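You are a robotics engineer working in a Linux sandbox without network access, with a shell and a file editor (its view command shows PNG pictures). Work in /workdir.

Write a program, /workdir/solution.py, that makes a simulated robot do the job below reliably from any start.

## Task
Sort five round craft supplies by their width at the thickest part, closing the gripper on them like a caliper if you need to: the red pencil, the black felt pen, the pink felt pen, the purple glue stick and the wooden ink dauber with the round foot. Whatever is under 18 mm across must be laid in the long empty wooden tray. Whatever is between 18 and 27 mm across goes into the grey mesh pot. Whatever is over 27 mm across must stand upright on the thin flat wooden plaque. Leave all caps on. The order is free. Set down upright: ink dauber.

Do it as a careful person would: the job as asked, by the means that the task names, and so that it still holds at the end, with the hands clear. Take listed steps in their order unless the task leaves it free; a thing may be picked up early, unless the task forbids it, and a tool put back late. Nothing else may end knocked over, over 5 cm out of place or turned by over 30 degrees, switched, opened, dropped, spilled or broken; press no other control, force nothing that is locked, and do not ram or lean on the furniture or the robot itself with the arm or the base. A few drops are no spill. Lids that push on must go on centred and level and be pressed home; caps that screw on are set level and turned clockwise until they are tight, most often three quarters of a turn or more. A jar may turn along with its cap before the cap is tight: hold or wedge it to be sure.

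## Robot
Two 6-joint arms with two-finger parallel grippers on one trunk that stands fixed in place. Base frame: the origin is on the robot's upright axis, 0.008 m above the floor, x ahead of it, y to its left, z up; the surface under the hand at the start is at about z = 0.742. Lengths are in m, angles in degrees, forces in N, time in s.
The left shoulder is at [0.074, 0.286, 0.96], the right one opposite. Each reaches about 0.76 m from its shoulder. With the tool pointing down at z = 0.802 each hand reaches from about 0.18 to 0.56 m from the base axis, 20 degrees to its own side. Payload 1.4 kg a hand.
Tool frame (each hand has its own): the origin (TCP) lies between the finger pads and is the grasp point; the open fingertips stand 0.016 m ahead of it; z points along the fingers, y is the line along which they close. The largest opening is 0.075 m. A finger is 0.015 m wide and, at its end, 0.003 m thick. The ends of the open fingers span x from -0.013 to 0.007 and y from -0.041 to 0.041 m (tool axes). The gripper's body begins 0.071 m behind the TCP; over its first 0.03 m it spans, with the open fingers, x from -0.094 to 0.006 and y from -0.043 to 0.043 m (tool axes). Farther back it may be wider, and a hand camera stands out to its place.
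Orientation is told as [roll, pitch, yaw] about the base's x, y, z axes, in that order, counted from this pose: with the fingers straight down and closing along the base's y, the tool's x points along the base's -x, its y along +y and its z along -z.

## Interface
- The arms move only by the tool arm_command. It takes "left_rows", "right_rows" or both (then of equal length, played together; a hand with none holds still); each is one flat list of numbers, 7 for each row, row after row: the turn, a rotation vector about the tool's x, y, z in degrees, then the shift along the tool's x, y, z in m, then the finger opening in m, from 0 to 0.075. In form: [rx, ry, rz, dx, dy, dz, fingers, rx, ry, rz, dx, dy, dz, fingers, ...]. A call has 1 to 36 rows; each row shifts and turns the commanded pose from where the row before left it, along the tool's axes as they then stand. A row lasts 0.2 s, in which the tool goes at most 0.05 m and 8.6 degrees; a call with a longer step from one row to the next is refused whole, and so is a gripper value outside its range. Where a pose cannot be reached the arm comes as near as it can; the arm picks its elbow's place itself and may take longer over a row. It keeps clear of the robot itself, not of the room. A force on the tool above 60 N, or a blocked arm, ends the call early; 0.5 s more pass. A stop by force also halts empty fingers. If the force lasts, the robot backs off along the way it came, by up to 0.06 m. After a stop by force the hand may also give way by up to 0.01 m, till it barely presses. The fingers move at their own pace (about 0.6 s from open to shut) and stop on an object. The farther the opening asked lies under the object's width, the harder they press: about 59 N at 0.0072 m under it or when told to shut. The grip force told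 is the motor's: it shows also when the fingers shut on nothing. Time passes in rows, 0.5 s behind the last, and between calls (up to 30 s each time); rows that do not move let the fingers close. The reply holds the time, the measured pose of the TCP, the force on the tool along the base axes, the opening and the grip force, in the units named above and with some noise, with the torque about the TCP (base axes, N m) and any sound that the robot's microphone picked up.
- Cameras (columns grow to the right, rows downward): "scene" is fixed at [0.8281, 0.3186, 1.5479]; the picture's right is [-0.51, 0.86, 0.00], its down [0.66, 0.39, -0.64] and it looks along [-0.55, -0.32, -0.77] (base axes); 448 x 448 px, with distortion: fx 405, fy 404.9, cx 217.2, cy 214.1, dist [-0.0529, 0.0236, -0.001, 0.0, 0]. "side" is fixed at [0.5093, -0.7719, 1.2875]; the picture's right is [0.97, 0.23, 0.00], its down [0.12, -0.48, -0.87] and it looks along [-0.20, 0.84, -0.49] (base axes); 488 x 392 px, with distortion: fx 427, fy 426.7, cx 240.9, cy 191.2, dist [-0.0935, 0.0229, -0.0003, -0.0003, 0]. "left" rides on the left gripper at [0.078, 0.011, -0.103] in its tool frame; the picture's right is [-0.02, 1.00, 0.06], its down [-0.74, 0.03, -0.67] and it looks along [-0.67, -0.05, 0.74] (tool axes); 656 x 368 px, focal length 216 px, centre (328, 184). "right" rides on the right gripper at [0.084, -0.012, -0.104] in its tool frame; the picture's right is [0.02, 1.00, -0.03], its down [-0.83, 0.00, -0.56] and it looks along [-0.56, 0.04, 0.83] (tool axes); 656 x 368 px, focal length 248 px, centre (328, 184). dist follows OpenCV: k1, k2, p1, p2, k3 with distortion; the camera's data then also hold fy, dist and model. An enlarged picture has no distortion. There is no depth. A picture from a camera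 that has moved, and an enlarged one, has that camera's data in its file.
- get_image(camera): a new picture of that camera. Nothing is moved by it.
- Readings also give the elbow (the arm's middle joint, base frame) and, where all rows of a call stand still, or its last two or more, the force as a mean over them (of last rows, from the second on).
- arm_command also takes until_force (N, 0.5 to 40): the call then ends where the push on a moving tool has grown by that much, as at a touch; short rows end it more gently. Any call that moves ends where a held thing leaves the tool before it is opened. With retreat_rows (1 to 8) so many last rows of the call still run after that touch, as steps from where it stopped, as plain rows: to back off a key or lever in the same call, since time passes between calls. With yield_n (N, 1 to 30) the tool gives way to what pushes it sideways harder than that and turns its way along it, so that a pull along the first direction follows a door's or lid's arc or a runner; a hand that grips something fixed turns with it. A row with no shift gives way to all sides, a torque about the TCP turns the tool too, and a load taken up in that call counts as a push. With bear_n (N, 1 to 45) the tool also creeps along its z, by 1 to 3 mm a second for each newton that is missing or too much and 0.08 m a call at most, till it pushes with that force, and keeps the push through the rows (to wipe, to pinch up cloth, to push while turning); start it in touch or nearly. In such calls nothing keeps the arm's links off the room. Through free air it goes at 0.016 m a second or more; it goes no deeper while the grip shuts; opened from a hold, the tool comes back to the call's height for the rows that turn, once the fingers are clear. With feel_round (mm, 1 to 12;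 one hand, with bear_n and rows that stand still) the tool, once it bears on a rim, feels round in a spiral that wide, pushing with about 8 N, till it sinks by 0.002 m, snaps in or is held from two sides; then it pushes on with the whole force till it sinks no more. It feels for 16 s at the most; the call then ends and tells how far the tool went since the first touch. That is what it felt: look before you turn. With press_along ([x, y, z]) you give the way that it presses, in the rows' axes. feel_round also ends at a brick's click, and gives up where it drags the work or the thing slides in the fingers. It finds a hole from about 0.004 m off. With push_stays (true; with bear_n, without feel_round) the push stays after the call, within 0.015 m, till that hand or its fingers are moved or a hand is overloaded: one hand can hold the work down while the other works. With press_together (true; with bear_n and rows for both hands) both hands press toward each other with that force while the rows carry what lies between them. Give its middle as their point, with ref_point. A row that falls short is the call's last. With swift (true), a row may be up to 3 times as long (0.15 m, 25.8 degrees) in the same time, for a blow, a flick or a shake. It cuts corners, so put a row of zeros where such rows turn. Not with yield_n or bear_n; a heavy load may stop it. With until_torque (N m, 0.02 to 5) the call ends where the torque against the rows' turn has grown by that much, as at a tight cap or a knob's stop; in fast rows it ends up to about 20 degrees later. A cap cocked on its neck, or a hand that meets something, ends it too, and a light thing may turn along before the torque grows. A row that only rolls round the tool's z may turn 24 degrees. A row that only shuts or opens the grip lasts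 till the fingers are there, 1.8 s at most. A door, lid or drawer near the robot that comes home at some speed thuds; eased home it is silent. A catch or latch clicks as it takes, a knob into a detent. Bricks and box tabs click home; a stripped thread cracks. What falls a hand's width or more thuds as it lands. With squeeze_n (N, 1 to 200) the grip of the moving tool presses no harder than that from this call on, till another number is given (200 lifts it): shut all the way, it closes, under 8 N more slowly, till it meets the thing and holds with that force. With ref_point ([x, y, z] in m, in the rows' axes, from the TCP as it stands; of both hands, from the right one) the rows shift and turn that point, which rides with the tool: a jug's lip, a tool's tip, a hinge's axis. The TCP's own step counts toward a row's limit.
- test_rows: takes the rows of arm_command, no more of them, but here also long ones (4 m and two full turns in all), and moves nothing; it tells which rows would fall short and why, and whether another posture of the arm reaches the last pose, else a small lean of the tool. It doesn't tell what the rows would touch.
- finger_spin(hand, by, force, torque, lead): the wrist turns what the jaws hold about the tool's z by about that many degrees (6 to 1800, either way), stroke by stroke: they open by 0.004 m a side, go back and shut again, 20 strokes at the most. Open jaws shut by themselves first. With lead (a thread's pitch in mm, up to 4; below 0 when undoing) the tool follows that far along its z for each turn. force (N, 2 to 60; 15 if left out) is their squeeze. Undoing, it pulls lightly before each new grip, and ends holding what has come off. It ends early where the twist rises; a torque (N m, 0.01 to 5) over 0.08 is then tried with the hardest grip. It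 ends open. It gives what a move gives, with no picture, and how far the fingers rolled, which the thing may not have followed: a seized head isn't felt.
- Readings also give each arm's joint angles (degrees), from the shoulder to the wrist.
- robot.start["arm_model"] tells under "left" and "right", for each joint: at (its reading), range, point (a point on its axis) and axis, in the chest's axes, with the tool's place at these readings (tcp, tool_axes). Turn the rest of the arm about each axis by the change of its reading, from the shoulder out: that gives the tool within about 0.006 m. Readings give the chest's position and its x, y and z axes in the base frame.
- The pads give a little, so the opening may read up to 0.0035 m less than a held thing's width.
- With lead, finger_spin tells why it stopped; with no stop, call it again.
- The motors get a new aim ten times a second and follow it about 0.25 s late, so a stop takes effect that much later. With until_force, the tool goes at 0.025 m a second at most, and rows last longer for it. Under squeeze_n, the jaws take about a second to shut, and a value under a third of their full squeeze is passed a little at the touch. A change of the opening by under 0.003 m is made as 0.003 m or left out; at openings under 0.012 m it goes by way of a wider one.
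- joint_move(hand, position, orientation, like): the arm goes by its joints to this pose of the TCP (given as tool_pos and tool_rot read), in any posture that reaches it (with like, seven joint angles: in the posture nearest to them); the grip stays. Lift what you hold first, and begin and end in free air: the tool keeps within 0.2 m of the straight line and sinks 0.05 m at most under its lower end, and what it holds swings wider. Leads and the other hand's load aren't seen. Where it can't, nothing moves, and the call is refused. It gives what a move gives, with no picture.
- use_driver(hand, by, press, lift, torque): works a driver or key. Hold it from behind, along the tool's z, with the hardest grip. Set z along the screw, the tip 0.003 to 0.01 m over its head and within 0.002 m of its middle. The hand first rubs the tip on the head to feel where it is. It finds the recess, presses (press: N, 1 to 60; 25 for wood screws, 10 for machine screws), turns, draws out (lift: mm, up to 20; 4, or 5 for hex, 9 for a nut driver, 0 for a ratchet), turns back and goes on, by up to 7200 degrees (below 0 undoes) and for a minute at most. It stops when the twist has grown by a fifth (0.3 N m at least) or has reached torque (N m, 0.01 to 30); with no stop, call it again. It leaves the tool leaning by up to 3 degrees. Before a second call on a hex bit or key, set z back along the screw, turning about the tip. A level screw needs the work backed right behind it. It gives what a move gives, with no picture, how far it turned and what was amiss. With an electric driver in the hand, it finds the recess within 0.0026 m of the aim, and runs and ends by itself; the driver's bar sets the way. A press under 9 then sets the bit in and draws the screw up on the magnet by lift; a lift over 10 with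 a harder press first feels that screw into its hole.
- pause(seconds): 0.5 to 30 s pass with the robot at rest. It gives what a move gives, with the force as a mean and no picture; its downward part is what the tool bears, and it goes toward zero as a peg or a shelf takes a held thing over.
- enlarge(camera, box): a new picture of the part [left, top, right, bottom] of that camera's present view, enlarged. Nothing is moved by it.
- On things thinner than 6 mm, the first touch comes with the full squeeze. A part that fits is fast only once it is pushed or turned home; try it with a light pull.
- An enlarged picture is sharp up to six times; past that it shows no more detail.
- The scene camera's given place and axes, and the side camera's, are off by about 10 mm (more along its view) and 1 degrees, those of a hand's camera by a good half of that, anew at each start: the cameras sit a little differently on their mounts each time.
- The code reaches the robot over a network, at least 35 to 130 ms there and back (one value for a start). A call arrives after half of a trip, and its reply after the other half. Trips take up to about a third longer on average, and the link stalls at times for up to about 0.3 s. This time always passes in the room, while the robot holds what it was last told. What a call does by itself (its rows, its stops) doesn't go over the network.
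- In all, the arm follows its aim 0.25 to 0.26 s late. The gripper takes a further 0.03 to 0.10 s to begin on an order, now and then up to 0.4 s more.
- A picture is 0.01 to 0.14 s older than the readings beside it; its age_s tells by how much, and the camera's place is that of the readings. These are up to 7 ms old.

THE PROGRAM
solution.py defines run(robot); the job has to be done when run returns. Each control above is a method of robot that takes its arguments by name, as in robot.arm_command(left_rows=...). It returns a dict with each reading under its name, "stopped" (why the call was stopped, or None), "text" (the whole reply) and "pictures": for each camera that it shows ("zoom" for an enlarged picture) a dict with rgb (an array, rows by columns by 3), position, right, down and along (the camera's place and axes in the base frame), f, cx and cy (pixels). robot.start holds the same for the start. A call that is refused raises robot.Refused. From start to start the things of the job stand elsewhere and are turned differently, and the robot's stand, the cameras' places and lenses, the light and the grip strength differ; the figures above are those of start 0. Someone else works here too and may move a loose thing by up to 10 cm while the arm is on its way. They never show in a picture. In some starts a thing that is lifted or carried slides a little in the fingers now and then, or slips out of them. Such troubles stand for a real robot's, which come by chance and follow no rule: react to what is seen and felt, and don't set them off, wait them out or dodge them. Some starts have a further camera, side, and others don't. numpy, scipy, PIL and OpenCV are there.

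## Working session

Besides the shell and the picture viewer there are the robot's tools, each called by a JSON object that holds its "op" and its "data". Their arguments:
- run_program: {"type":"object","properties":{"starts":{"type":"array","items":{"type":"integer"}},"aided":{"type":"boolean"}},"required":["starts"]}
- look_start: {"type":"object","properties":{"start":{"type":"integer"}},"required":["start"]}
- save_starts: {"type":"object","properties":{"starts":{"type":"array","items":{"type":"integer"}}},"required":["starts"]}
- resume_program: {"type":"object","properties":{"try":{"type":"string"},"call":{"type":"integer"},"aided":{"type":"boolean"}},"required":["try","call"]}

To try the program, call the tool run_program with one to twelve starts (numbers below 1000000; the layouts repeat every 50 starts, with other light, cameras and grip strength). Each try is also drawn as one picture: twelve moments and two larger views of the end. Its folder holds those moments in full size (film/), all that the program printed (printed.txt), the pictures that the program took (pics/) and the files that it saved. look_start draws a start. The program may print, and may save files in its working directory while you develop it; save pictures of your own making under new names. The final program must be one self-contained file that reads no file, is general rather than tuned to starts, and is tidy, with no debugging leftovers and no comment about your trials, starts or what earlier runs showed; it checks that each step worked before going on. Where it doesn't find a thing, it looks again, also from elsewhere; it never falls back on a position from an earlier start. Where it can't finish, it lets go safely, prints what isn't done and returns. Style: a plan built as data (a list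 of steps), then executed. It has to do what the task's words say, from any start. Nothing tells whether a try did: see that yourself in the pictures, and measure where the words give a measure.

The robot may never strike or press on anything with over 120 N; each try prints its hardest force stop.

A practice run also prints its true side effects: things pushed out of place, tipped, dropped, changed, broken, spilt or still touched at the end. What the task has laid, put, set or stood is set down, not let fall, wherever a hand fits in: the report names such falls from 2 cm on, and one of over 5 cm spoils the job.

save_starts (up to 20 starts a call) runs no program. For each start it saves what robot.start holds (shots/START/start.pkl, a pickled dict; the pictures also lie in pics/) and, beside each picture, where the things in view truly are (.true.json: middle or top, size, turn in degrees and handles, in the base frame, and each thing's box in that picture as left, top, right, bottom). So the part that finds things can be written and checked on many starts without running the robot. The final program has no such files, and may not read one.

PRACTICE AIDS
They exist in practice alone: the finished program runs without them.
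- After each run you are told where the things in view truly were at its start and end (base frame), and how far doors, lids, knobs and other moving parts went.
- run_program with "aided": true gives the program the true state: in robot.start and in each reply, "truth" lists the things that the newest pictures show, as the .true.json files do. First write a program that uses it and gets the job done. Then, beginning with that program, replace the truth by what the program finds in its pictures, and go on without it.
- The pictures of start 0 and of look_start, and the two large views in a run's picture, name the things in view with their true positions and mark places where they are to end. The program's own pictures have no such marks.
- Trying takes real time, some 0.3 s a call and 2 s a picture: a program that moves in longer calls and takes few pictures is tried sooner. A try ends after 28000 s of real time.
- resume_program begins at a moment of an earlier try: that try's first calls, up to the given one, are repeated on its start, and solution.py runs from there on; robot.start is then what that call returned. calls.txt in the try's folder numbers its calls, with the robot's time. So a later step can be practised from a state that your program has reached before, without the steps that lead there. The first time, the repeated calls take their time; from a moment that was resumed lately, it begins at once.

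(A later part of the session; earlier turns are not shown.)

```bash
cd /workdir && ls && wc -l src/*.py && cat mk.sh && cat src/a_head.py src/b_robot.py src/c_things.py
```

```text
__pycache__
dev
mk.sh
pics
runs
shots
solution.py
src
start0
   86 src/a_head.py
  109 src/b_robot.py
   96 src/c_things.py
  256 src/d_vision.py
  174 src/e_arm.py
  289 src/f_world.py
  161 src/g_plan.py
  227 src/h_job.py
 1398 total
cd /workdir; if [ "$1" = final ]; then cat src/*.py > solution.py; else cat src/*.py dev/harness.py $@ > solution.py; fi; python -m py_compile solution.py && wc -l solution.py
"""Sort five round craft supplies by their width into a tray, a pot or onto a plaque.

The places of the things and the errors of the arms and cameras are kept in one
Kalman filter, which is fed with the outlines found in each picture.  The job is
a list of steps; each step looks, acts and checks what came of it.
"""
from dataclasses import dataclass, field
from functools import partial
from itertools import combinations, product

import cv2
import numpy as np
from scipy.spatial import ConvexHull
from scipy.spatial.transform import Rotation

HANDS = ("left", "right")
UP = np.array([0.0, 0.0, 1.0])
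FINGERS_DOWN = np.diag([-1.0, 1.0, -1.0])
DEG = np.pi / 180


class Trouble(Exception):
    """A step did not work out."""


# --------------------------------------------------------------------------- geometry

@dataclass
class Pose:
    p: np.ndarray
    R: np.ndarray

    def __matmul__(self, other):
        return Pose(self.p + self.R @ other.p, self.R @ other.R)

    def inverse(self):
        return Pose(-self.R.T @ self.p, self.R.T)

    def apply(self, points):
        return points @ self.R.T + self.p

    def shifted(self, by):
        return Pose(self.p + by, self.R)

    def nudged(self, twist):
        """Shifted by twist[:3] and turned about its own origin by twist[3:]."""
        return Pose(self.p + twist[:3], turn(twist[3:]) @ self.R)

    def twist_to(self, other):
        return np.r_[other.p - self.p, rotvec(other.R @ self.R.T)]


def turn(vector):
    return cv2.Rodrigues(np.array(vector, float))[0]


def rotvec(matrix):
    return cv2.Rodrigues(np.ascontiguousarray(matrix))[0].ravel()


def unit(vectors):
    return vectors / (np.linalg.norm(vectors, axis=-1, keepdims=True) + 1e-12)


def wrapped(angle):
    return (angle + np.pi) % (2 * np.pi) - np.pi


def yaw_of(way):
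    return np.arctan2(way[1], way[0])


def ramp(value, zero, one):
    return np.clip((value - zero) / (one - zero), 0, 1)


def lathe(*profile, sides=24):
    """Points of a round body about z, from pairs of radius and height in mm."""
    angles = np.linspace(0, 2 * np.pi, sides, endpoint=False)
    return np.array([(r * np.cos(a), r * np.sin(a), z) for r, z in profile for a in angles]) / 1000


def block(xs, ys, zs):
    """The points of a box at these places along its axes, given in mm."""
    return np.array(list(product(xs, ys, zs)), float) / 1000


# --------------------------------------------------------------------------- the robot's build

TIP = 0.016
WIDE_OPEN = 0.075
SHOULDER_BAR = block((-110, 165), (-455, 455), (765, 838))
BAR_LIMIT = (0.187, 0.857)      # what sticks out of a hand has to stay ahead of this x or above this z
COLUMN_LIMIT = 0.097            # and its camera so far from the column of an arm
KNUCKLES = block((-92,), (-45, 45), (-38,))
HAND_BODY = block((-94, 6), (-48, 48), (-101, -62))
WRIST = block((-84, -4), (-40, 40), (-215, -101))
BALL = unit(np.array([way for way in product((-1.0, 0.0, 1.0), repeat=3) if any(way)]))
# Cuts through a finger from its tip up, in mm: place along z, back edge along x, thickness.
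FINGER_BOUNDS = ((16, -6.4, 2.5), (-9, -31, 7), (-26, -52, 13), (-40, -95, 18), (-62, -95, 26))
FINGER_OUTLINE = ((15.7, -6.4, 2.4), (-11, -26.3, 7.2), (-25.4, -34.8, 13))


def finger_parts(opening, cuts=FINGER_BOUNDS):
    """Convex pieces of both fingers in the tool frame."""
    inner, parts = opening * 500 + 0.4, []
    for side in (-1, 1):
        corners = [block((back, 6.4), (side * inner, side * (inner + thick)), (z,)) for z, back, thick in cuts]
        parts += [np.vstack(pair) for pair in zip(corners, corners[1:])]
    return parts


def capsule(start, end, radius):
    return np.vstack([centre + radius * BALL for centre in np.linspace(start, end, 4)])


def tool_axes(yaw, tilt=0.0):
    """Tool pointing down, camera behind it as seen along yaw, fingertips swung ahead by tilt."""
    return turn(UP * yaw) @ turn([0, -tilt, 0]) @ FINGERS_DOWN


class Linkage:
    """Closed-form inverse kinematics of one arm, built from its description."""

    def __init__(self, model, chest):
        used = [i for i, axis in enumerate(model["axis"]) if np.any(axis)]
        points = np.array(model["point"])[used] + chest
        axes = np.array(model["axis"])[used]
        tool = Pose(np.array(model["tcp"]) + chest, np.array(model["tool_axes"]).T)
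        knuckle = points[5] + axes[5] * ((points[4] - points[5]) @ axes[5])
        self.knuckle = tool.inverse().apply(knuckle)
        self.foot = np.r_[points[0, :2], points[1, 2]]
        chain = np.array([self.foot, *points[1:4], knuckle])
        self.lengths = np.linalg.norm(np.diff(chain, axis=0), axis=1)
        self.limits = np.radians(model["range"])[used]
        angles, _, own_axes = self.solve(tool)
        self.signs = np.sign(np.sum(axes * own_axes, axis=1))
        self.zero = np.radians(model["at"])[used] - self.signs * angles

    def solve(self, tool):
        """The six joints' angles, places and axes for a tool pose."""
        offset, upper, fore, wrist_link = self.lengths
        knuckle = tool.apply(self.knuckle)
        heading = self.heading(knuckle)
        out = np.array([np.cos(heading), np.sin(heading), 0])
        across = np.array([-out[1], out[0], 0])
        x, y, z = tool.R.T
        pitch = np.arctan2(z @ out, -z[2])
        hinge = np.cos(pitch) * out + np.sin(pitch) * UP
        shoulder = self.foot + offset * out
        wrist = knuckle - wrist_link * (np.sin(pitch) * out - np.cos(pitch) * UP)
        reach, rise = (wrist - shoulder) @ out, wrist[2] - shoulder[2]
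        bend = np.arccos(min(1, max(-1, (reach**2 + rise**2 - upper**2 - fore**2) / (2 * upper * fore))))
        lift = np.arctan2(rise, reach) + np.arctan2(fore * np.sin(bend), upper + fore * np.cos(bend))
        elbow = shoulder + upper * (np.cos(lift) * out + np.sin(lift) * UP)
        angles = [heading, -lift, bend, lift - bend - pitch,
                  np.arcsin(min(1, max(-1, z @ across))), np.arctan2(hinge @ y, -hinge @ x)]
        return (np.array(angles), np.array([self.foot, shoulder, elbow, wrist, knuckle, knuckle]),
                np.array([UP, across, across, across, hinge, z]))

    def slack(self, tool):
        """How far the joint nearest to its end, or the elbow from straight, may still turn."""
        angles = self.solve(tool)[0]
        readings = self.zero + self.signs * angles
        return min(*(readings - self.limits[:, 0]), *(self.limits[:, 1] - readings), angles[2] - 20 * DEG)

    def heading(self, point):
        return yaw_of(point - self.foot)

    def jacobian(self, tool):
        _, points, axes = self.solve(tool)
        return np.hstack([np.cross(axes, tool.p - points), axes]).T

    def links(self, tool):
        """Convex pieces that enclose the arm."""
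        _, (_, shoulder, elbow, wrist, knuckle, _), axes = self.solve(tool)
        return [capsule(shoulder - 0.12 * UP, shoulder, 0.045), capsule(shoulder, elbow, 0.045),
                capsule(elbow + 0.04 * UP, wrist, 0.055), capsule(wrist, knuckle + 0.07 * axes[5], 0.038),
                capsule(knuckle, knuckle + 0.06 * axes[4], 0.04)]

    def between(self, start, end, step, turn_step=7 * DEG):
        """Poses on a way to end that bends round the arm's foot; the wrist rolls round its open side."""
        ends = []
        for pose in (start, end):
            z = pose.R[:, 2]
            swing = unit(np.cross(-UP, z)) * np.arccos(np.clip(-z[2], -1, 1))
            heading = self.heading(pose.p)
            yaw = wrapped(yaw_of(-turn(-swing) @ pose.R[:, 0]) - heading) + heading
            radius = np.linalg.norm((pose.p - self.foot)[:2])
            ends.append(np.r_[radius, 0, pose.p[2] - self.foot[2], heading, yaw, turn(-UP * yaw) @ swing])
        change = ends[1] - ends[0]
        length = np.linalg.norm(change[:4] * [1, 1, 1, max(ends[0][0], ends[1][0])])
        count = int(np.ceil(max(length / step, np.linalg.norm(change[4:]) / turn_step, 1)))
        return [Pose(self.foot + turn(UP * at[3]) @ at[:3], turn(UP * at[4]) @ turn(at[5:]) @ FINGERS_DOWN)
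                for at in np.linspace(ends[0], ends[1], count + 1)[1:]]

# --------------------------------------------------------------------------- the things

@dataclass(frozen=True)
class Kind:
    """What a thing looks like.  Its own z runs from its foot along its axis."""
    colour: str
    parts: list             # convex pieces that show the colour
    width: float
    length: float
    spread: tuple           # by what share width and length may differ from these
    postures: tuple         # the usual one first
    turns: float = np.pi    # the turn after which its outline is the same again
    grip: float = 1.0       # its width where it is gripped, as a share of that at the thickest part
    halo: tuple = ()        # room round it that is free of its colour, unlike that round a lookalike
    mark: tuple = None      # colour and place along z of what tells its ends apart, if the outline does not


def tag_outline():
    corners = [(-50, 28), (38, 28), (50, 16)]
    return np.vstack([block((x,), (-y, y), (0, 4)) for x, y in corners])


PENCIL, BLACK_PEN, PINK_PEN = "red pencil", "black felt pen", "pink felt pen"
GLUE, DAUBER = "glue stick", "ink dauber"
TRAY, POT, PLAQUE = "tray", "pot", "plaque"
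STANDING, LYING = "standing", "lying"
FELT_PEN = [lathe((6.2, 0), (6.2, 132.5), sides=16)]
KINDS = {
    TRAY: Kind("wood", [block((-99, 99), (-61.5, 61.5), (0, 12))], 0.123, 0.012, (0.005, 0.01), (STANDING,)),
    PINK_PEN: Kind("pink", FELT_PEN, 0.0124, 0.133, (0.03, 0.005), (LYING,)),
    PENCIL: Kind("red", [lathe((3.9, 0), (3.9, 155), sides=12)], 0.0075, 0.175, (0.03, 0.01), (LYING,),
                 mark=("wood", 0.161)),
    BLACK_PEN: Kind("black", FELT_PEN, 0.0124, 0.133, (0.03, 0.005), (LYING,)),
    GLUE: Kind("purple", [lathe((12, 13.5), (12, 86.5), (11, 87.5))], 0.024, 0.0875,
               (0.05, 0.05), (STANDING, LYING), mark=("pale", 0.0625)),
    PLAQUE: Kind("wood", [tag_outline()], 0.056, 0.004, (0.007, 0.01), (STANDING,), 2 * np.pi),
    DAUBER: Kind("dark wood", [lathe((15.6, 10), (15.6, 16), (7.5, 22)), lathe((7.5, 22), (7.2, 36)),
                               lathe((7.2, 36), (11, 48), (12, 57.5), (8, 64.2))], 0.0312, 0.0645,
                 (0.05, 0.02), (STANDING, LYING), 2 * np.pi, grip=0.75, halo=(lathe((28, 8), (28, 20)),)),
    POT: Kind("grey", [lathe((41, 0), (41, 7)), lathe((39.5, 7), (39.5, 94)), lathe((41.5, 94), (41.5, 98))],
              0.083, 0.099, (0.05, 0.05), (STANDING,)),
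}
SUPPLIES = (PENCIL, BLACK_PEN, PINK_PEN, GLUE, DAUBER)
FLAT = (TRAY, PLAQUE)
TRAY_WALLS = [block(xs, ys, (0, 12)) for side in (-1, 1)
              for xs, ys in (((-99, 99), (58.5 * side, 61.5 * side)), ((96 * side, 99 * side), (-61.5, 61.5)))]
FLOOR_HEIGHT = {TRAY: 0.003, POT: 0.004, PLAQUE: 0.004}


def destination(width):
    return TRAY if width < 0.018 else POT if width <= 0.027 else PLAQUE


def skin(name):
    """Points a few mm apart on the parts of a thing that a hand could meet."""
    kind = KINDS[name]
    if name in FLAT:
        x, y, z = kind.parts[0].max(axis=0) * 1000 - [1.5, 1.5, 0]
        return np.vstack([block(np.linspace(-x, x, 50), (-y, y), (z,)), block((-x, x), np.linspace(-y, y, 30), (z,))])
    heights = np.linspace(0, kind.length * 1000, int(kind.length / 0.005))
    return lathe(*[(kind.width * 500, z) for z in heights], sides=4 * int(kind.width / 0.005))


@dataclass
class Shape:
    """Convex pieces, stretched and put in a place."""
    parts: list
    pose: Pose
    stretch: np.ndarray = field(default_factory=lambda: np.ones(3))

    def place(self, points):
        return self.pose.apply(points * self.stretch)

    def varied(self, change, about):
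        """Moved by the twist change[:6] round the point about, stretched by change[6:]."""
        R = turn(change[3:6])
        pose = Pose(about + change[:3] + R @ (self.pose.p - about), R @ self.pose.R)
        return Shape(self.parts, pose, self.stretch * np.exp(change[[6, 6, 7]]))

    @property
    def middle(self):
        points = np.vstack(self.parts)
        return self.place((points.min(axis=0) + points.max(axis=0)) / 2)


def resting_pose(kind, posture, spot, yaw, stretch):
    """The pose of a thing whose middle is over the spot that it rests on."""
    if posture == STANDING:
        return Pose(spot, turn(UP * yaw))
    R = turn(UP * yaw) @ turn([0, np.pi / 2, 0])
    return Pose(spot + UP * kind.width * stretch[0] / 2 - R[:, 2] * kind.length * stretch[2] / 2, R)


def posture_of(pose):
    return STANDING if abs(pose.R[2, 2]) > 0.7 else LYING
```

```bash
cd /workdir && cat src/d_vision.py src/e_arm.py
```

```text
# --------------------------------------------------------------------------- pictures

# Hue limits in degrees and least chroma, in the plane of log(R/G) and log(B/G) against the table's grey.
HUES = {"red": (-22, 21, 0.28), "orange": (-37, 0, 0.6), "pink": (15, 46, 0.36), "purple": (52, 92, 0.2),
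        "wood": (-88, -28, 0.14)}
EDGE_NOISE = 0.7


def sample(image, pixels):
    """Values of an image at a two-dimensional array of pixel places."""
    return cv2.remap(image, pixels.astype(np.float32), None, cv2.INTER_LINEAR, borderMode=cv2.BORDER_REPLICATE)


def camera_pose(picture):
    axes = np.array([picture["right"], picture["down"], picture["along"]]).T
    return Pose(np.array(picture["position"], float), Rotation.from_matrix(axes).as_matrix())


@dataclass
class Edges:
    """Points of a shape, and where the picture shows its outline to pass them."""
    points: np.ndarray
    pixels: np.ndarray
    normals: np.ndarray

    def __getitem__(self, which):
        return Edges(self.points[which], self.pixels[which], self.normals[which])

    def __len__(self):
        return len(self.points)


@dataclass
class Match:
    shape: Shape
    edges: Edges
    quality: float          # how well the visible outline and the colour agree, 0 to 1
    shown: float            # the share of the outline that is in view

    @property
    def evidence(self):
        return np.clip((self.quality - 0.58) / 0.35, -1, 1) * self.shown ** (0.5 if self.quality > 0.58 else 1)


class View:
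    """A picture without distortion, its colour masks and its camera."""

    def __init__(self, picture, table, white=None):
        self.f = picture["f"]
        self.centre = np.array([picture["cx"], picture["cy"]]) - 0.5
        rgb = np.ascontiguousarray(picture["rgb"])
        if "dist" in picture:
            def lens(fy):
                return np.array([[self.f, 0, self.centre[0]], [0, fy, self.centre[1]], [0, 0, 1]])
            rgb = cv2.undistort(rgb, lens(picture["fy"]), np.array(picture["dist"], float), None, lens(self.f))
        self.pose = self.told = camera_pose(picture)
        self.size = np.array(rgb.shape[1::-1])
        self.noise = EDGE_NOISE
        self.eye = self.unknowns = self.robot = None    # the pose from the unknowns; these; where the robot shows
        self.rgb = cv2.GaussianBlur(rgb.astype(np.float32), (0, 0), 0.6) + 8
        self.white = self.table_colour(table, white)
        self.rgb /= self.white
        self.masks = self.colour_masks()

    def project(self, points, pose=None):
        pose = pose or self.pose
        local = (points - pose.p) @ pose.R
        depth = local[..., 2]
        return local[..., :2] / np.maximum(depth, 1e-3)[..., None] * self.f + self.centre, depth

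    def inside(self, pixels, margin=0):
        return np.all((pixels >= margin) & (pixels <= self.size - 1 - margin), axis=-1)

    def table_colour(self, table, before):
        """The colour of the bare table, which is about as it was before in this camera, or about grey."""
        spots = np.mgrid[0.24:0.7:0.005, -0.36:0.55:0.005, 0:1].reshape(3, -1).T + UP * table
        pixels = self.project(spots)[0]
        pixels = pixels[self.inside(pixels)].astype(int)
        white, leeway = (np.full(3, 180.0), 0.3) if before is None else (before, 0.15)
        for colours in (self.rgb[pixels[:, 1], pixels[:, 0]], self.rgb[::4, ::4].reshape(-1, 3)):
            colours = colours[(np.ptp(np.log(colours / white), axis=1) < leeway) & (colours[:, 1] > 0.5 * white[1])]
            if len(colours) > 100:
                low, high = np.percentile(colours[:, 1], [50, 95])
                return np.median(colours[(colours[:, 1] >= low) & (colours[:, 1] <= high)], axis=0)
        return white

    def colour_masks(self):
        logs = np.log(self.rgb)
        red, blue = logs[..., 0] - logs[..., 1], logs[..., 2] - logs[..., 1]
        hue, chroma, light = np.degrees(np.arctan2(blue, red)), np.hypot(red, blue), logs.mean(axis=2)
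        masks = {name: ramp(hue, low - 5, low + 5) * ramp(hue, high + 5, high - 5)
                 * ramp(chroma, 0.7 * least, 1.3 * least) for name, (low, high, least) in HUES.items()}
        masks["red"] = np.maximum(masks["red"], masks["orange"])
        masks["pink"] = np.maximum(masks["pink"], masks["red"] * cv2.dilate(masks["pink"], np.ones((7, 7))))
        masks["dark wood"] = masks["wood"] * 3 * ramp(red + 0.3 * chroma - 0.15 * light, 0.15, 0.9)
        masks["black"] = 2 * ramp(light + 1.4 * chroma, -0.45, -1.25)
        masks["grey"] = ramp(light, -0.1, -0.6) * ramp(chroma, 0.2, 0.12)
        masks["pale"] = ramp(light, -0.8, 0) * ramp(chroma, 0.6, 0.1)
        return {name: mask.astype(np.float32) for name, mask in masks.items()}

    def paint(self, image, shape, value, grow=0):
        for part in shape.parts:
            points = shape.place(part)
            ahead = self.project(points)[1] - 0.01
            front, back = np.nonzero((ahead > 0)[:, None] & (ahead <= 0))
            share = (ahead[front] / (ahead[front] - ahead[back]))[:, None]
            pixels = self.project(np.vstack([points[ahead > 0], points[front] * (1 - share) + points[back] * share]))[0]
            if len(pixels) > 2:
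                hull = cv2.convexHull(np.round(pixels).astype(np.int32))
                cv2.fillConvexPoly(image, hull, value)
                if grow:
                    cv2.polylines(image, [hull], True, value, 2 * grow)

    def outline(self, shape, spacing=2.5):
        """Evenly spread points on a shape's silhouette, with their outward normals."""
        hulls, found = [], []
        for part in shape.parts:
            pixels, depth = self.project(shape.place(part))
            if depth.min() < 0.015:
                continue
            ring = cv2.convexHull(pixels.astype(np.float32), returnPoints=False)[:, 0]
            after = np.roll(ring, -1)
            sides = pixels[after] - pixels[ring]
            normals = unit(np.c_[sides[:, 1], -sides[:, 0]])
            way = np.r_[0, np.cumsum(np.linalg.norm(sides, axis=1))]
            count = int(np.clip(way[-1] / spacing, 12, 400 / spacing))
            at = np.interp((np.arange(count) + 0.5) * way[-1] / count, way, np.arange(len(way)))
            side, share = at.astype(int), (at % 1)[:, None]
            hulls.append((normals, np.sum(normals * pixels[ring], axis=1)))
            found.append((part[ring[side]] * (1 - share) + part[after[side]] * share, normals[side]))
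        if not found:
            return Edges(np.zeros((0, 3)), np.zeros((0, 2)), np.zeros((0, 2)))
        points, normals = (np.vstack(column) for column in zip(*found))
        edges = Edges(points, self.project(shape.place(points))[0], normals)
        for normals, reach in hulls if len(hulls) > 1 else []:
            edges = edges[np.any((edges.pixels + 1.5 * edges.normals) @ normals.T > reach + 0.5, axis=1)]
        return edges

    def lookup(self, image, pixels, beyond):
        columns, rows = np.moveaxis(np.clip(np.round(pixels), 0, self.size - 1).astype(int), -1, 0)
        return np.where(self.inside(pixels), image[rows, columns], beyond)


class Finder:
    """Looks for shapes of one colour in a view, leaving out what is hidden."""

    def __init__(self, view, mask, hidden):
        self.view, self.mask, self.hidden = view, mask, hidden

    def visible(self, edges):
        clear = [self.view.lookup(self.hidden, edges.pixels + step * edges.normals, 1) == 0 for step in (-2, 0, 3)]
        return edges[np.all(clear, axis=0)]

    def scores(self, shape, shifts, slop):
        """For each shift of the shape: how much of its colour lies inside it, and how little outside."""
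        view = self.view
        edges = view.outline(shape, spacing=7)
        if not len(edges):
            return np.zeros(len(shifts))
        rim = shape.place(edges.points)
        outward = edges.normals @ view.pose.R[:, :2].T
        pixel = view.project(rim)[1][:, None] / view.f
        thinnest = min(np.sort(np.ptp(part, axis=0))[1] for part in shape.parts)
        probes = np.array([rim - outward * min(slop + 0.002, 0.4 * thinnest), rim + outward * (slop + 2 * pixel)])
        pixels = view.project(probes + shifts[:, None, None])[0]
        values = view.lookup(self.mask, pixels, 0)
        seen = np.all(view.lookup(self.hidden, pixels, 1) == 0, axis=1)
        contrast = np.clip(values[:, 0] - values[:, 1], -1, 1) * seen
        return contrast.sum(axis=1) / (0.75 * seen.sum(axis=1) + 0.25 * len(edges))

    def trace(self, edges, reach):
        """Moves outline points along their normals to where the colour ends."""
        steps = np.arange(-reach - 3, reach + 3.25, 0.5)
        pixels = edges.pixels[:, None] + steps[:, None] * edges.normals[:, None]
        mask, rgb = sample(self.mask, pixels), sample(self.view.rgb, pixels)
        drop = cv2.filter2D(mask, -1, np.array([[1, 1, 1, 0, 0, 0, -1, -1, -1]]) / 3)
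        sharp = np.linalg.norm(np.gradient(rgb, axis=1), axis=2)
        merit = np.maximum(drop, 0) * np.sqrt(sharp) * (1 - 0.4 * np.abs(steps) / reach) * (np.abs(steps) <= reach)
        rows, rough = np.arange(len(edges)), merit.argmax(axis=1)
        peak = np.clip((sharp * (np.abs(steps - steps[rough, None]) <= 1.5)).argmax(axis=1), 1, len(steps) - 2)
        before, top, after = (sharp[rows, peak + k] for k in (-1, 0, 1))
        fine = np.clip(0.25 * (after - before) / np.maximum(2 * top - before - after, 1e-6), -0.5, 0.5)
        moved = edges.pixels + (steps[peak] + fine)[:, None] * edges.normals
        return Edges(edges.points, moved, edges.normals)[(drop[rows, rough] > 0.15) & (top > 0.012)]

    def misses(self, shape, edges):
        return np.sum((self.view.project(shape.place(edges.points))[0] - edges.pixels) * edges.normals, axis=1)

    def fit(self, shape, freedom, reaches=(6, 4, 3, 2.5)):
        """Snaps a shape to the picture; freedom's columns are its likely changes."""
        start, about = shape, shape.middle
        amounts = np.zeros(freedom.shape[1])
        grain = max(1.0, 0.001 * self.view.f / np.linalg.norm(about - self.view.pose.p))
        for reach in reaches:
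            outline = self.view.outline(shape)
            shown = self.visible(outline)
            edges = self.trace(shown, reach * grain) if len(shown) else shown
            if len(edges) < 8:
                return Match(shape, edges, 0.0, len(shown) / max(len(outline), 1))
            misses = self.misses(shape, edges)
            slopes = np.array([self.misses(start.varied(freedom @ (amounts + 0.01 * way), about), edges) - misses
                               for way in np.eye(len(amounts))]).T / 0.01
            step = np.zeros_like(amounts)
            for scale in (reach / 2, reach / 4, reach / 4):
                weights = 1 / (1 + ((misses + slopes @ step) / (scale * grain))**2) * min(1, 30 / len(edges))
                weighted = slopes.T * weights / (0.5 * grain)**2
                step = -np.linalg.solve(weighted @ slopes + np.eye(len(step)), weighted @ misses + amounts)
            amounts += step
            shape = start.varied(freedom @ amounts, about)
        edges = edges[np.abs(self.misses(shape, edges)) < 1.3 * grain]
        return Match(shape, edges, len(edges) / len(shown) * min(1, self.fill(shape) / 0.6),
                     len(shown) / len(outline))

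    def fill(self, shape):
        """The share of a shape's visible area that has its colour."""
        area = np.zeros_like(self.hidden)
        self.view.paint(area, shape, 1)
        values = self.mask[(area > 0) & (self.hidden == 0)]
        return np.minimum(values, 1).mean() if len(values) else 0.0

    def spill(self, shape, halo, others):
        """The share of the halo round a shape that has its colour without belonging to other shapes."""
        area = np.zeros_like(self.hidden)
        self.view.paint(area, Shape(halo, shape.pose), 1)
        self.view.paint(area, shape, 0, 1)
        size = np.count_nonzero(area)
        for other in others:
            self.view.paint(area, other, 0, 2)
        return np.minimum(self.mask[(area > 0) & (self.hidden == 0)], 1).sum() / max(size, 1)

    def sweep(self, kind, posture, spots, stretch, count=4):
        """The shapes that score best among those resting on any of the spots, each in another place."""
        def resting(spot, yaw):
            return Shape(kind.parts, resting_pose(kind, posture, spot, yaw, stretch), stretch)

        pixels = self.view.project(spots + UP * resting(np.zeros(3), 0).middle[2])[0]
        spots = spots[self.view.lookup(cv2.dilate(self.mask, None) * (self.hidden == 0), pixels, 0) > 0.3]
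        is_round = posture == STANDING and kind.length > kind.width
        yaws = [0] if is_round else np.arange(0, kind.turns, min(10 * DEG, 1.5 * kind.width / kind.length))
        tiles, found = np.floor(spots[:, :2] / 0.1) @ [100, 1], []
        for tile in np.unique(tiles):
            here = spots[tiles == tile]
            centre = here.mean(axis=0)
            scores = np.array([self.scores(resting(centre, yaw), here - centre, 0.003) for yaw in yaws])
            yaw, spot = np.unravel_index(scores.argmax(), scores.shape)
            found.append((scores.max(), resting(here[spot], yaws[yaw])))
        return [shape for score, shape in sorted(found, key=lambda entry: -entry[0])[:count] if score > 0.2]

    def mark_shown(self, shape, colour, place):
        """By how much a mark shows better at its place than it would with the shape turned end for end."""
        heights = np.vstack(shape.parts)[:, 2]
        places = np.array([[place], [heights.min() + heights.max() - place]]) + np.linspace(-0.002, 0.002, 5)
        pixels = self.view.project(shape.place(places[..., None] * UP))[0]
        values = np.where(self.view.lookup(self.hidden, pixels, 1), 0.3, sample(self.view.masks[colour], pixels))
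        return values[0].mean() - values[1].mean()


# --------------------------------------------------------------------------- estimation

def slack_of(shift, angle):
    """Sigmas of a twist, from one in mm and one in degrees (each may be three)."""
    return np.r_[np.ones(3) * shift / 1000, np.ones(3) * angle * DEG]


class Belief:
    """An iterated Kalman filter whose unknowns are addressed by arrays of indices."""

    def __init__(self):
        self.x, self.P = np.zeros(0), np.zeros((0, 0))

    def add(self, sigmas):
        group = np.arange(len(sigmas)) + len(self.x)
        self.x, self.P = np.pad(self.x, (0, len(group))), np.pad(self.P, (0, len(group)))
        self.loosen(group, sigmas)
        return group

    def loosen(self, group, sigmas, keep=1.0):
        self.x[group] *= keep
        self.P[group] *= keep
        self.P[:, group] *= keep
        self.P[group, group] += np.square(sigmas)

    @staticmethod
    def linearise(function, x, group, step=1e-4):
        value = function(x)
        return value, np.array([function(x + step * way) - value for way in np.eye(len(x))[group]]).T / step

    def covariance(self, function, group):
        slopes = self.linearise(function, self.x, group)[1]
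        return slopes @ self.P[np.ix_(group, group)] @ slopes.T

    def update(self, misses, group, gate=np.inf):
        """Brings misses, given in units of their noise, toward zero, unless they are too much of a surprise."""
        x = self.x
        for _ in range(3):
            value, slopes = self.linearise(misses, x, group)
            news = slopes @ (x - self.x)[group] - value
            shared = self.P[:, group] @ slopes.T
            weight = np.linalg.inv(slopes @ shared[group] + np.eye(len(value)))
            before, x = x, self.x + shared @ weight @ news
            if np.abs(x - before)[group].max() < 0.003:
                break
        if news @ weight @ news > gate:
            return False
        shrunk = self.P - shared @ weight @ shared.T
        self.x, self.P = x, (shrunk + shrunk.T) / 2
        return True


# --------------------------------------------------------------------------- the arms

class Arm:
    """Moves one arm.  Poses are true ones, as far as they are known, unless they are called read."""
    PLAY = slack_of(1.6, 0.35)
    FRICTION = np.radians([0.18, 0.52, 0.42, 0.33, 0.3, 0.27])     # by how much a moving joint trails its aim

    def __init__(self, robot, hand, belief):
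        self.robot, self.hand, self.belief = robot, hand, belief
        self.side = 1 if hand == "left" else -1
        self.linkage = Linkage(robot.start["arm_model"][hand], np.array(robot.start["chest position"]))
        self.play = belief.add(self.PLAY)
        self.unknowns = np.r_[belief.add(np.radians([0.7, 0.8, 0.8, 4.5, 3, 3])),
                              belief.add(slack_of(6, 0.8)), self.play]
        self.wrist_shift = self.linkage.jacobian(Pose(np.array([0.4, 0.2 * self.side, 0.85]), FINGERS_DOWN))[:3, 3:]
        self.read = self.aim = self.read_pose(robot.start)
        self.note(self.read)
        self.gap = robot.start[f"{hand}_grip_width"]
        self.opening = WIDE_OPEN
        self.aim_doubt = 0.0        # after a row that fell short, the aim has to be found again from the readings
        self.mount = self.read.inverse() @ camera_pose(robot.start["pictures"][hand])
        self.mount_error = belief.add(slack_of(6, 0.7))
        self.camera_body = capsule(np.array([0, 0, -0.115]), self.mount.apply(-0.014 * UP), 0.026)

    def read_pose(self, reply):
        turned = Rotation.from_euler("xyz", reply[f"{self.hand}_tool_rot"], degrees=True)
        return Pose(np.array(reply[f"{self.hand}_tool_pos"], float), turned.as_matrix() @ FINGERS_DOWN)

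    def error_slopes(self, read):
        """How the tool is displaced by offsets of the joints, of the arm's foot, and by play."""
        joints, foot = self.linkage.jacobian(read), np.eye(6)
        joints[:3, 3:] -= self.wrist_shift
        foot[:3, 3:] = np.cross(np.eye(3), read.p - self.linkage.foot).T
        return np.hstack([joints, foot, np.eye(6)])

    def note(self, read):
        way = np.linalg.norm(self.read.twist_to(read) / slack_of(250, 90))
        keep = np.exp(-way - min(0.15, 20 * way))
        self.belief.loosen(self.play, self.PLAY * np.sqrt(1 - keep**2), keep)
        self.read, self.slopes = read, self.error_slopes(read)

    def tool(self, x=None):
        return self.read.nudged(self.slopes @ (self.belief.x if x is None else x)[self.unknowns])

    def camera(self, x):
        return self.tool(x) @ self.mount.nudged(x[self.mount_error])

    def reading_at(self, tool):
        read = tool
        for _ in range(2):
            read = tool.nudged(-self.error_slopes(read) @ self.belief.x[self.unknowns])
        return read

    def slack(self, tool):
        if self.linkage.slack(tool) < -19 * DEG:
            return -np.inf
        read = self.reading_at(tool)
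        off_bar = (read.apply(np.vstack([self.mount.p, KNUCKLES]))[:, ::2] - BAR_LIMIT).max(axis=1).min()
        off_column = np.linalg.norm(np.abs(read.apply(self.mount.p)[:2]) - np.abs(self.linkage.foot[:2])) - COLUMN_LIMIT
        return min(self.linkage.slack(read), min(off_bar, off_column) / 0.06)

    def within_reach(self, pose):
        """The pose, leant as little as is needed to reach it."""
        across = turn(UP * self.linkage.heading(pose.p))[:, 1]
        leant = (Pose(pose.p, turn(-across * lean * DEG) @ pose.R) for lean in sorted(range(-20, 70, 2), key=abs))
        return next((other for other in leant if self.slack(other) > 2 * DEG), pose)

    def path(self, start, end, step=0.03):
        return [self.within_reach(pose) for pose in self.linkage.between(start, end, step)]

    def aims_through(self, reads, step):
        aims = [self.aim]
        for read in reads:
            aims += self.linkage.between(aims[-1], read, step, 8 * DEG)
        return aims[1:] + 2 * aims[-1:]

    def rows(self, aims):
        steps = [before.inverse() @ after for before, after in zip([self.aim] + aims, aims)]
        return {f"{self.hand}_rows": [float(number) for step in steps
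                                      for number in (*np.degrees(rotvec(step.R)), *step.p, self.opening)]}

    def follow(self, aims, **options):
        for first in range(0, len(aims), 36):
            part = aims[first:first + 36]
            reply = self.robot.arm_command(**self.rows(part), **options)
            self.note(self.read_pose(reply))
            self.gap = reply[f"{self.hand}_grip_width"]
            short = part[-1].twist_to(self.read)
            if reply["stopped"]:
                self.aim, self.aim_doubt = self.read, 0.0
                raise Trouble(reply["stopped"])
            self.aim_doubt = 1.0 if "out of reach" in reply["text"] else self.aim_doubt / (1 + self.aim_doubt)
            self.aim = part[-1].nudged(short * self.aim_doubt)
            if np.linalg.norm(short / slack_of(35, 12)) > 1:
                raise Trouble(f"the {self.hand} arm did not get there")

    def move(self, *poses, step=0.03):
        way = []
        for start, end in zip((self.tool(), *poses), poses):
            way += way[-1:] * 2 + self.path(start, end, step)
        self.follow(self.aims_through(map(self.reading_at, way), 0.045))

    def ease_to(self, pose, tries, within=0.0015):
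        """A short, slow move that makes up for the joints' friction."""
        goal = self.reading_at(self.within_reach(pose))
        slopes = self.linkage.jacobian(goal)
        for attempt in range(tries):
            rest = self.read.twist_to(goal)
            if np.linalg.norm(rest * [0.8, 0.8, 1, 0.04, 0.04, 0.04]) < within:
                break
            ways = np.clip(np.linalg.solve(slopes, rest) / (0.2 * DEG), -1, 1)
            self.follow(self.aims_through([goal.nudged(slopes @ (self.FRICTION * ways) * (1 + 0.2 * attempt))], 0.01))

    def set_fingers(self, opening, **options):
        self.opening = float(np.clip(opening, 0, WIDE_OPEN))
        self.follow([self.aim] * 3, **options)

    def station(self, x, y, z, yaw, tilt):
        """A pose given for the left arm, on this arm's side."""
        return Pose(np.array([x, y * self.side, z]), tool_axes(yaw * self.side * DEG, tilt * DEG))
```

```bash
cd /workdir && cat src/f_world.py
```

```text
# --------------------------------------------------------------------------- what is known of the table

class Thing:
    """A thing and where it is believed to be: over the table's top, or in the tool frame of its carrier."""

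    def __init__(self, name, world):
        self.name, self.kind, self.world = name, KINDS[name], world
        self.unknowns = world.belief.add(np.r_[np.zeros(6), self.kind.spread])
        self.skin = skin(name)
        self.anchor = self.carrier = self.hold = None
        self.home = None        # where it was last seen beyond doubt
        self.trust = 0.0        # grows with each picture that shows it where it is believed to be
        self.end_votes = 0.0
        self.in_pot = False

    def frame(self, x=None):
        return self.carrier.tool(x) @ self.hold if self.carrier else Pose(UP * self.world.table(x), np.eye(3))

    def shape(self, x=None):
        x = self.world.belief.x if x is None else x
        shape = Shape(self.kind.parts, self.anchor)
        shape = shape.varied(x[self.unknowns], self.anchor.apply(UP * self.kind.length / 2))
        return Shape(shape.parts, self.frame(x) @ shape.pose, shape.stretch)

    def put(self, pose, sigmas, carrier=None):
        self.carrier, self.in_pot = carrier, False
        if carrier:
            x, _, z = pose.R[:, 2] @ carrier.tool().R
            self.hold = Pose(np.zeros(3), turn([0, np.arctan2(x, z), 0]))
        self.anchor = self.frame().inverse() @ pose
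        self.world.belief.loosen(self.unknowns[:6], sigmas, keep=0.0)

    def weigh(self, evidence):
        self.trust = min(2.0, max(self.trust, 0.0) + evidence) if evidence > -0.3 else min(self.trust, 1.5) + evidence
        if self.trust > 1.3 and self.anchor:
            self.home = self.middle

    def stow(self):
        self.anchor = self.carrier = None
        self.in_pot = True

    def loosen(self, sigmas):
        self.world.belief.loosen(self.unknowns[:6], sigmas)

    def turn_end_for_end(self):
        heights = np.vstack(self.kind.parts)[:, 2] * self.stretch[2]
        self.anchor = self.anchor @ Pose(UP * (heights.min() + heights.max()), FINGERS_DOWN)
        self.end_votes = -self.end_votes

    @property
    def stretch(self):
        return np.exp(self.world.belief.x[self.unknowns[[6, 6, 7]]])

    @property
    def width(self):
        return self.kind.width * self.stretch[0]

    @property
    def length(self):
        return self.kind.length * self.stretch[2]

    @property
    def pose(self):
        return self.shape().pose

    @property
    def middle(self):
        return self.pose.apply(UP * self.length / 2)


class World:
    """Turns pictures into knowledge of the things, the arms and the cameras."""
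    SPOTS = np.mgrid[0.15:0.74:0.004, -0.54:0.54:0.004, 0:1].reshape(3, -1).T
    WORK_SPACE = block((170, 680), (-460, 420), (750, 820))
    AT_REST = slack_of(np.array([60, 60, 0.3]), np.array([0.2, 0.2, 20]))
    SWAY = slack_of(0.5, np.array([1, 0.1, 0.1]))
    SLIDE = slack_of(np.array([2, 1, 6]), np.array([2, 0.7, 0.7]))

    def __init__(self, robot):
        self.robot, self.belief = robot, Belief()
        self.height, self.edge_bias = self.belief.add([0.012]), self.belief.add([0.0])
        self.arms = {hand: Arm(robot, hand, self.belief) for hand in HANDS}
        self.fixed = {name: self.belief.add(slack_of(15, 1.3)) for name in robot.start["pictures"] if name not in HANDS}
        self.things = {name: Thing(name, self) for name in KINDS}
        self.whites = {}

    def table(self, x=None):
        return 0.75 + (self.belief.x if x is None else x)[self.height[0]]

    def known(self):
        return [thing for thing in self.things.values() if thing.anchor]

    def surface(self, point):
        """The spot under a point that a thing would rest on."""
        height = 0.0
        for base in self.known():
            if base.name in FLOOR_HEIGHT and np.all(np.abs(base.pose.inverse().apply(point)[:2]) < base.skin.max(axis=0)[:2]):
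                height = FLOOR_HEIGHT[base.name]
        return np.r_[point[:2], self.table() + height]

    def lay(self, thing, pose, sigmas):
        """Takes a thing to have come to rest from about this pose."""
        posture = posture_of(pose)
        spot = self.surface(pose.apply(UP * thing.length / 2))
        yaw = yaw_of(pose.R[:, 0 if posture == STANDING else 2])
        thing.put(resting_pose(thing.kind, posture, spot, yaw, thing.stretch), sigmas)

    def look(self, camera):
        if camera in self.arms:
            return self.digest(camera, self.robot.get_image(camera=camera)["pictures"][camera])
        whole = View(self.robot.start["pictures"][camera], self.table())
        corners = np.clip(whole.project(self.WORK_SPACE)[0], 0, whole.size - 1)
        box = [int(edge) for edge in (*corners.min(axis=0), *corners.max(axis=0))]
        return self.digest(camera, self.robot.enlarge(camera=camera, box=box)["pictures"]["zoom"])

    def digest(self, camera, picture):
        view, arm = View(picture, self.table(), self.whites.get(camera)), self.arms.get(camera)
        self.whites[camera] = view.white
        if arm:
            arm.note(view.told @ arm.mount.inverse())
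            view.eye, view.unknowns = arm.camera, np.r_[arm.unknowns, arm.mount_error]
            self.match_fingers(view, arm)
        else:
            view.eye, view.unknowns = lambda x: view.told.nudged(x[self.fixed[camera]]), self.fixed[camera]
        view.pose = view.eye(self.belief.x)
        for view.noise in (8 * EDGE_NOISE, EDGE_NOISE) if self.doubt(view)[3:].max() > 1.2 * DEG else (EDGE_NOISE,):
            view.robot = self.robot_mask(view, arm)
            for thing in sorted(self.known(), key=lambda one: -one.trust):
                self.track(view, thing)
        for thing in self.things.values():
            if thing.trust < 1.3 and not thing.carrier:
                self.search(view, thing)
        self.look_into_pot(view)
        return view

    def look_into_pot(self, view):
        """The mesh breaks up the outline of what is in the pot, so that is told by its colour alone."""
        pot = self.things[POT]
        for thing in map(self.things.get, SUPPLIES):
            if pot.trust < 0.5 or destination(thing.width) != POT or not (thing.in_pot or thing.trust <= 0):
                continue
            area = np.zeros_like(view.robot)
            view.paint(area, pot.shape(), 1)
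            values = view.masks[thing.kind.colour][area > view.robot]
            pixel = (view.project(pot.middle)[1] / view.f) ** 2
            self.last_pot = values.sum() * pixel, len(values) * pixel
            if values.sum() * pixel > 0.25 * thing.width**2 and not thing.carrier:
                thing.stow()
                thing.weigh(0.6)
            elif len(values) * pixel > pot.width * pot.length:
                thing.weigh(-0.4)

    def doubt(self, view):
        return np.sqrt(np.diag(self.belief.covariance(lambda x: view.pose.twist_to(view.eye(x)), view.unknowns)))

    def match_fingers(self, view, arm):
        """Learns from the outline of the fingers how the camera sits on its hand."""
        group = arm.mount_error
        doubt = np.sqrt(self.belief.P[group, group][:3].max())
        if doubt < 0.002:
            return
        fingers = Shape(finger_parts(arm.gap, FINGER_OUTLINE), Pose(np.zeros(3), np.eye(3)))
        view.pose = arm.mount.nudged(self.belief.x[group])
        finder = Finder(view, view.masks["black"], np.zeros(view.rgb.shape[:2], np.uint8))
        shifts = np.mgrid[-8:9, -8:9, -8:9].reshape(3, -1).T * doubt / 3
        shifted = Shape(fingers.parts, fingers.pose.shifted(shifts[finder.scores(fingers, shifts, 0.001).argmax()]))
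        match = finder.fit(shifted, np.eye(8, 6) * slack_of(3, 0.7))
        self.last_fingers = match
        if match.quality > 0.4:
            self.learn(view, match.edges, lambda x: fingers, lambda x: arm.mount.nudged(x[group]), group)

    def robot_mask(self, view, owner):
        mask, origin = np.zeros(view.rgb.shape[:2], np.uint8), Pose(np.zeros(3), np.eye(3))
        view.paint(mask, Shape([SHOULDER_BAR], origin), 1)
        for arm in self.arms.values():
            view.paint(mask, Shape(finger_parts(arm.gap) + [HAND_BODY], arm.tool()), 1, 2)
            links = arm.linkage.links(arm.read)
            view.paint(mask, Shape(links[:2] if arm is owner else links, origin), 1)
            if arm is not owner:
                view.paint(mask, Shape([arm.camera_body], arm.tool()), 1)
        return mask

    def finder(self, view, thing, searching=False):
        """A finder that leaves out the robot and the things that may be in front."""
        def distance(of):
            return np.linalg.norm((of.middle - view.pose.p)[:2])

        hidden = view.robot.copy()
        for other in self.known():
            if other is thing or other.trust <= 0:
                continue
            if thing.carrier:
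                hides = other.kind.colour in thing.kind.colour or np.linalg.norm(other.middle - thing.middle) < 0.03
            elif other.name in FLAT:
                hides = thing.name in FLAT
            elif searching or other.carrier or other.name == POT and distance(other) < distance(thing) + 0.04:
                hides = True
            else:
                hides = other.middle[2] > thing.middle[2] + 0.02 or distance(other) < distance(thing)
            if hides:
                view.paint(hidden, other.shape(), 1, 1)
            elif other.name == TRAY and not thing.carrier and STANDING not in thing.kind.postures:
                view.paint(hidden, Shape(TRAY_WALLS, other.pose), 1)
        if thing.carrier:
            view.paint(hidden, Shape([np.vstack(finger_parts(thing.carrier.gap))], thing.carrier.tool()), 1)
        return Finder(view, view.masks[thing.kind.colour], hidden)

    def track(self, view, thing):
        """Looks for a thing where it should be."""
        thing.loosen(self.SWAY if thing.carrier else 0.005 * self.AT_REST)
        finder, shape = self.finder(view, thing), thing.shape()
        outline = view.outline(shape, spacing=7)
        if len(finder.visible(outline)) <= (0.15 if thing.carrier else 0.25) * len(outline):
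            return
        middle = Pose(shape.pose.inverse().apply(shape.middle), np.eye(3))

        def seen_from_here(x):
            pose = view.pose @ view.eye(x).inverse() @ thing.shape(x).pose @ middle
            return np.r_[(shape.pose @ middle).twist_to(pose), x[thing.unknowns[6:]]]

        spread = self.belief.covariance(seen_from_here, self.group(view, thing))
        spread += np.diag(np.r_[slack_of(3, 4) if thing.carrier else slack_of(0.7, 0.5), 0.015, 0.005] ** 2)
        across = np.linalg.svd([shape.middle - view.pose.p])[2][1:]
        reach = 0.004 + 3 * np.sqrt(np.linalg.eigvalsh(across @ spread[:3, :3] @ across.T)[-1])
        grid = np.mgrid[-1:1:25j, -1:1:25j].reshape(2, -1).T
        shifts = reach * grid @ across
        best = np.argmax(finder.scores(shape, shifts, 0.001 + reach / 20) - 0.1 * np.sum(grid**2, axis=1))
        match = self.match(finder, thing, Shape(shape.parts, shape.pose.shifted(shifts[best]), shape.stretch),
                           1.5 * np.linalg.cholesky(spread))
        self.last_match = match
        if match.quality > 0.5 and not self.accept(view, thing, match):
            match.quality = 0.45
        if view.noise == EDGE_NOISE and not thing.carrier:
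            thing.weigh(match.evidence)

    def search(self, view, thing):
        """Looks all over the table for a thing, or for a better match than the present one."""
        finder, kind = self.finder(view, thing, searching=True), thing.kind
        freedom = np.diag(np.r_[self.doubt(view) / 2 + slack_of(np.array([4, 4, 3]), np.array([2, 2, 5])), kind.spread])
        matches = [self.match(finder, thing, shape, freedom) for posture in kind.postures
                   for shape in finder.sweep(kind, posture, self.SPOTS + UP * self.table(), thing.stretch)]
        for match in matches:
            far = thing.home is not None and np.linalg.norm((match.shape.middle - thing.home)[:2]) > 0.13
            match.quality -= 0.12 * (posture_of(match.shape.pose) != kind.postures[0]) + 0.12 * far
        best = max((match for match in matches if match.shown > 0.55), key=lambda match: match.evidence, default=None)
        if best and best.evidence > max(0.0, thing.trust) + 0.15:
            self.lay(thing, best.shape.pose, self.AT_REST)
            thing.trust, thing.end_votes = best.evidence, 0.0
            self.accept(view, thing, best)

    def match(self, finder, thing, shape, freedom):
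        match = finder.fit(shape, freedom)
        if thing.kind.halo and not thing.carrier:
            others = [other.shape() for other in self.known() if other is not thing]
            match.quality -= 1.5 * finder.spill(match.shape, thing.kind.halo, others)
        return match

    def group(self, view, thing):
        return np.unique(np.r_[view.unknowns, thing.unknowns, thing.carrier.unknowns if thing.carrier else self.height])

    def accept(self, view, thing, match):
        """Learns from a match; one that the thing's known place cannot explain means that it has moved."""
        changes = [self.SLIDE] if thing.carrier else [self.AT_REST / 3, slack_of(8, 8)]
        for sigmas in [np.zeros(6)] + (changes if match.evidence > 0.45 else []):
            thing.loosen(sigmas)
            if self.learn(view, match.edges, thing.shape, view.eye, self.group(view, thing)):
                break
        else:
            return False
        view.pose = view.eye(self.belief.x)
        if thing.kind.mark and abs(match.shape.pose.R[2, 2]) < 0.3 and not thing.carrier:
            thing.end_votes += self.finder(view, thing).mark_shown(match.shape, *thing.kind.mark)
            if thing.end_votes < 0:
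                thing.turn_end_for_end()
        return True

    def learn(self, view, edges, shape_at, eye, group):
        edges = edges[::len(edges) // 60 + 1]
        depth = view.project(shape_at(self.belief.x).place(edges.points), eye(self.belief.x))[1]
        noise = np.hypot(view.noise, 0.0003 * view.f / depth) * np.sqrt(max(1, len(edges) / 12))

        def misses(x):
            pixels = view.project(shape_at(x).place(edges.points), eye(x))[0]
            return (np.sum((pixels - edges.pixels) * edges.normals, axis=1) + 100 * x[self.edge_bias]) / noise

        self.belief.loosen(self.edge_bias, [0.005], keep=0.0)
        return self.belief.update(misses, np.r_[group, self.edge_bias], gate=45)
```

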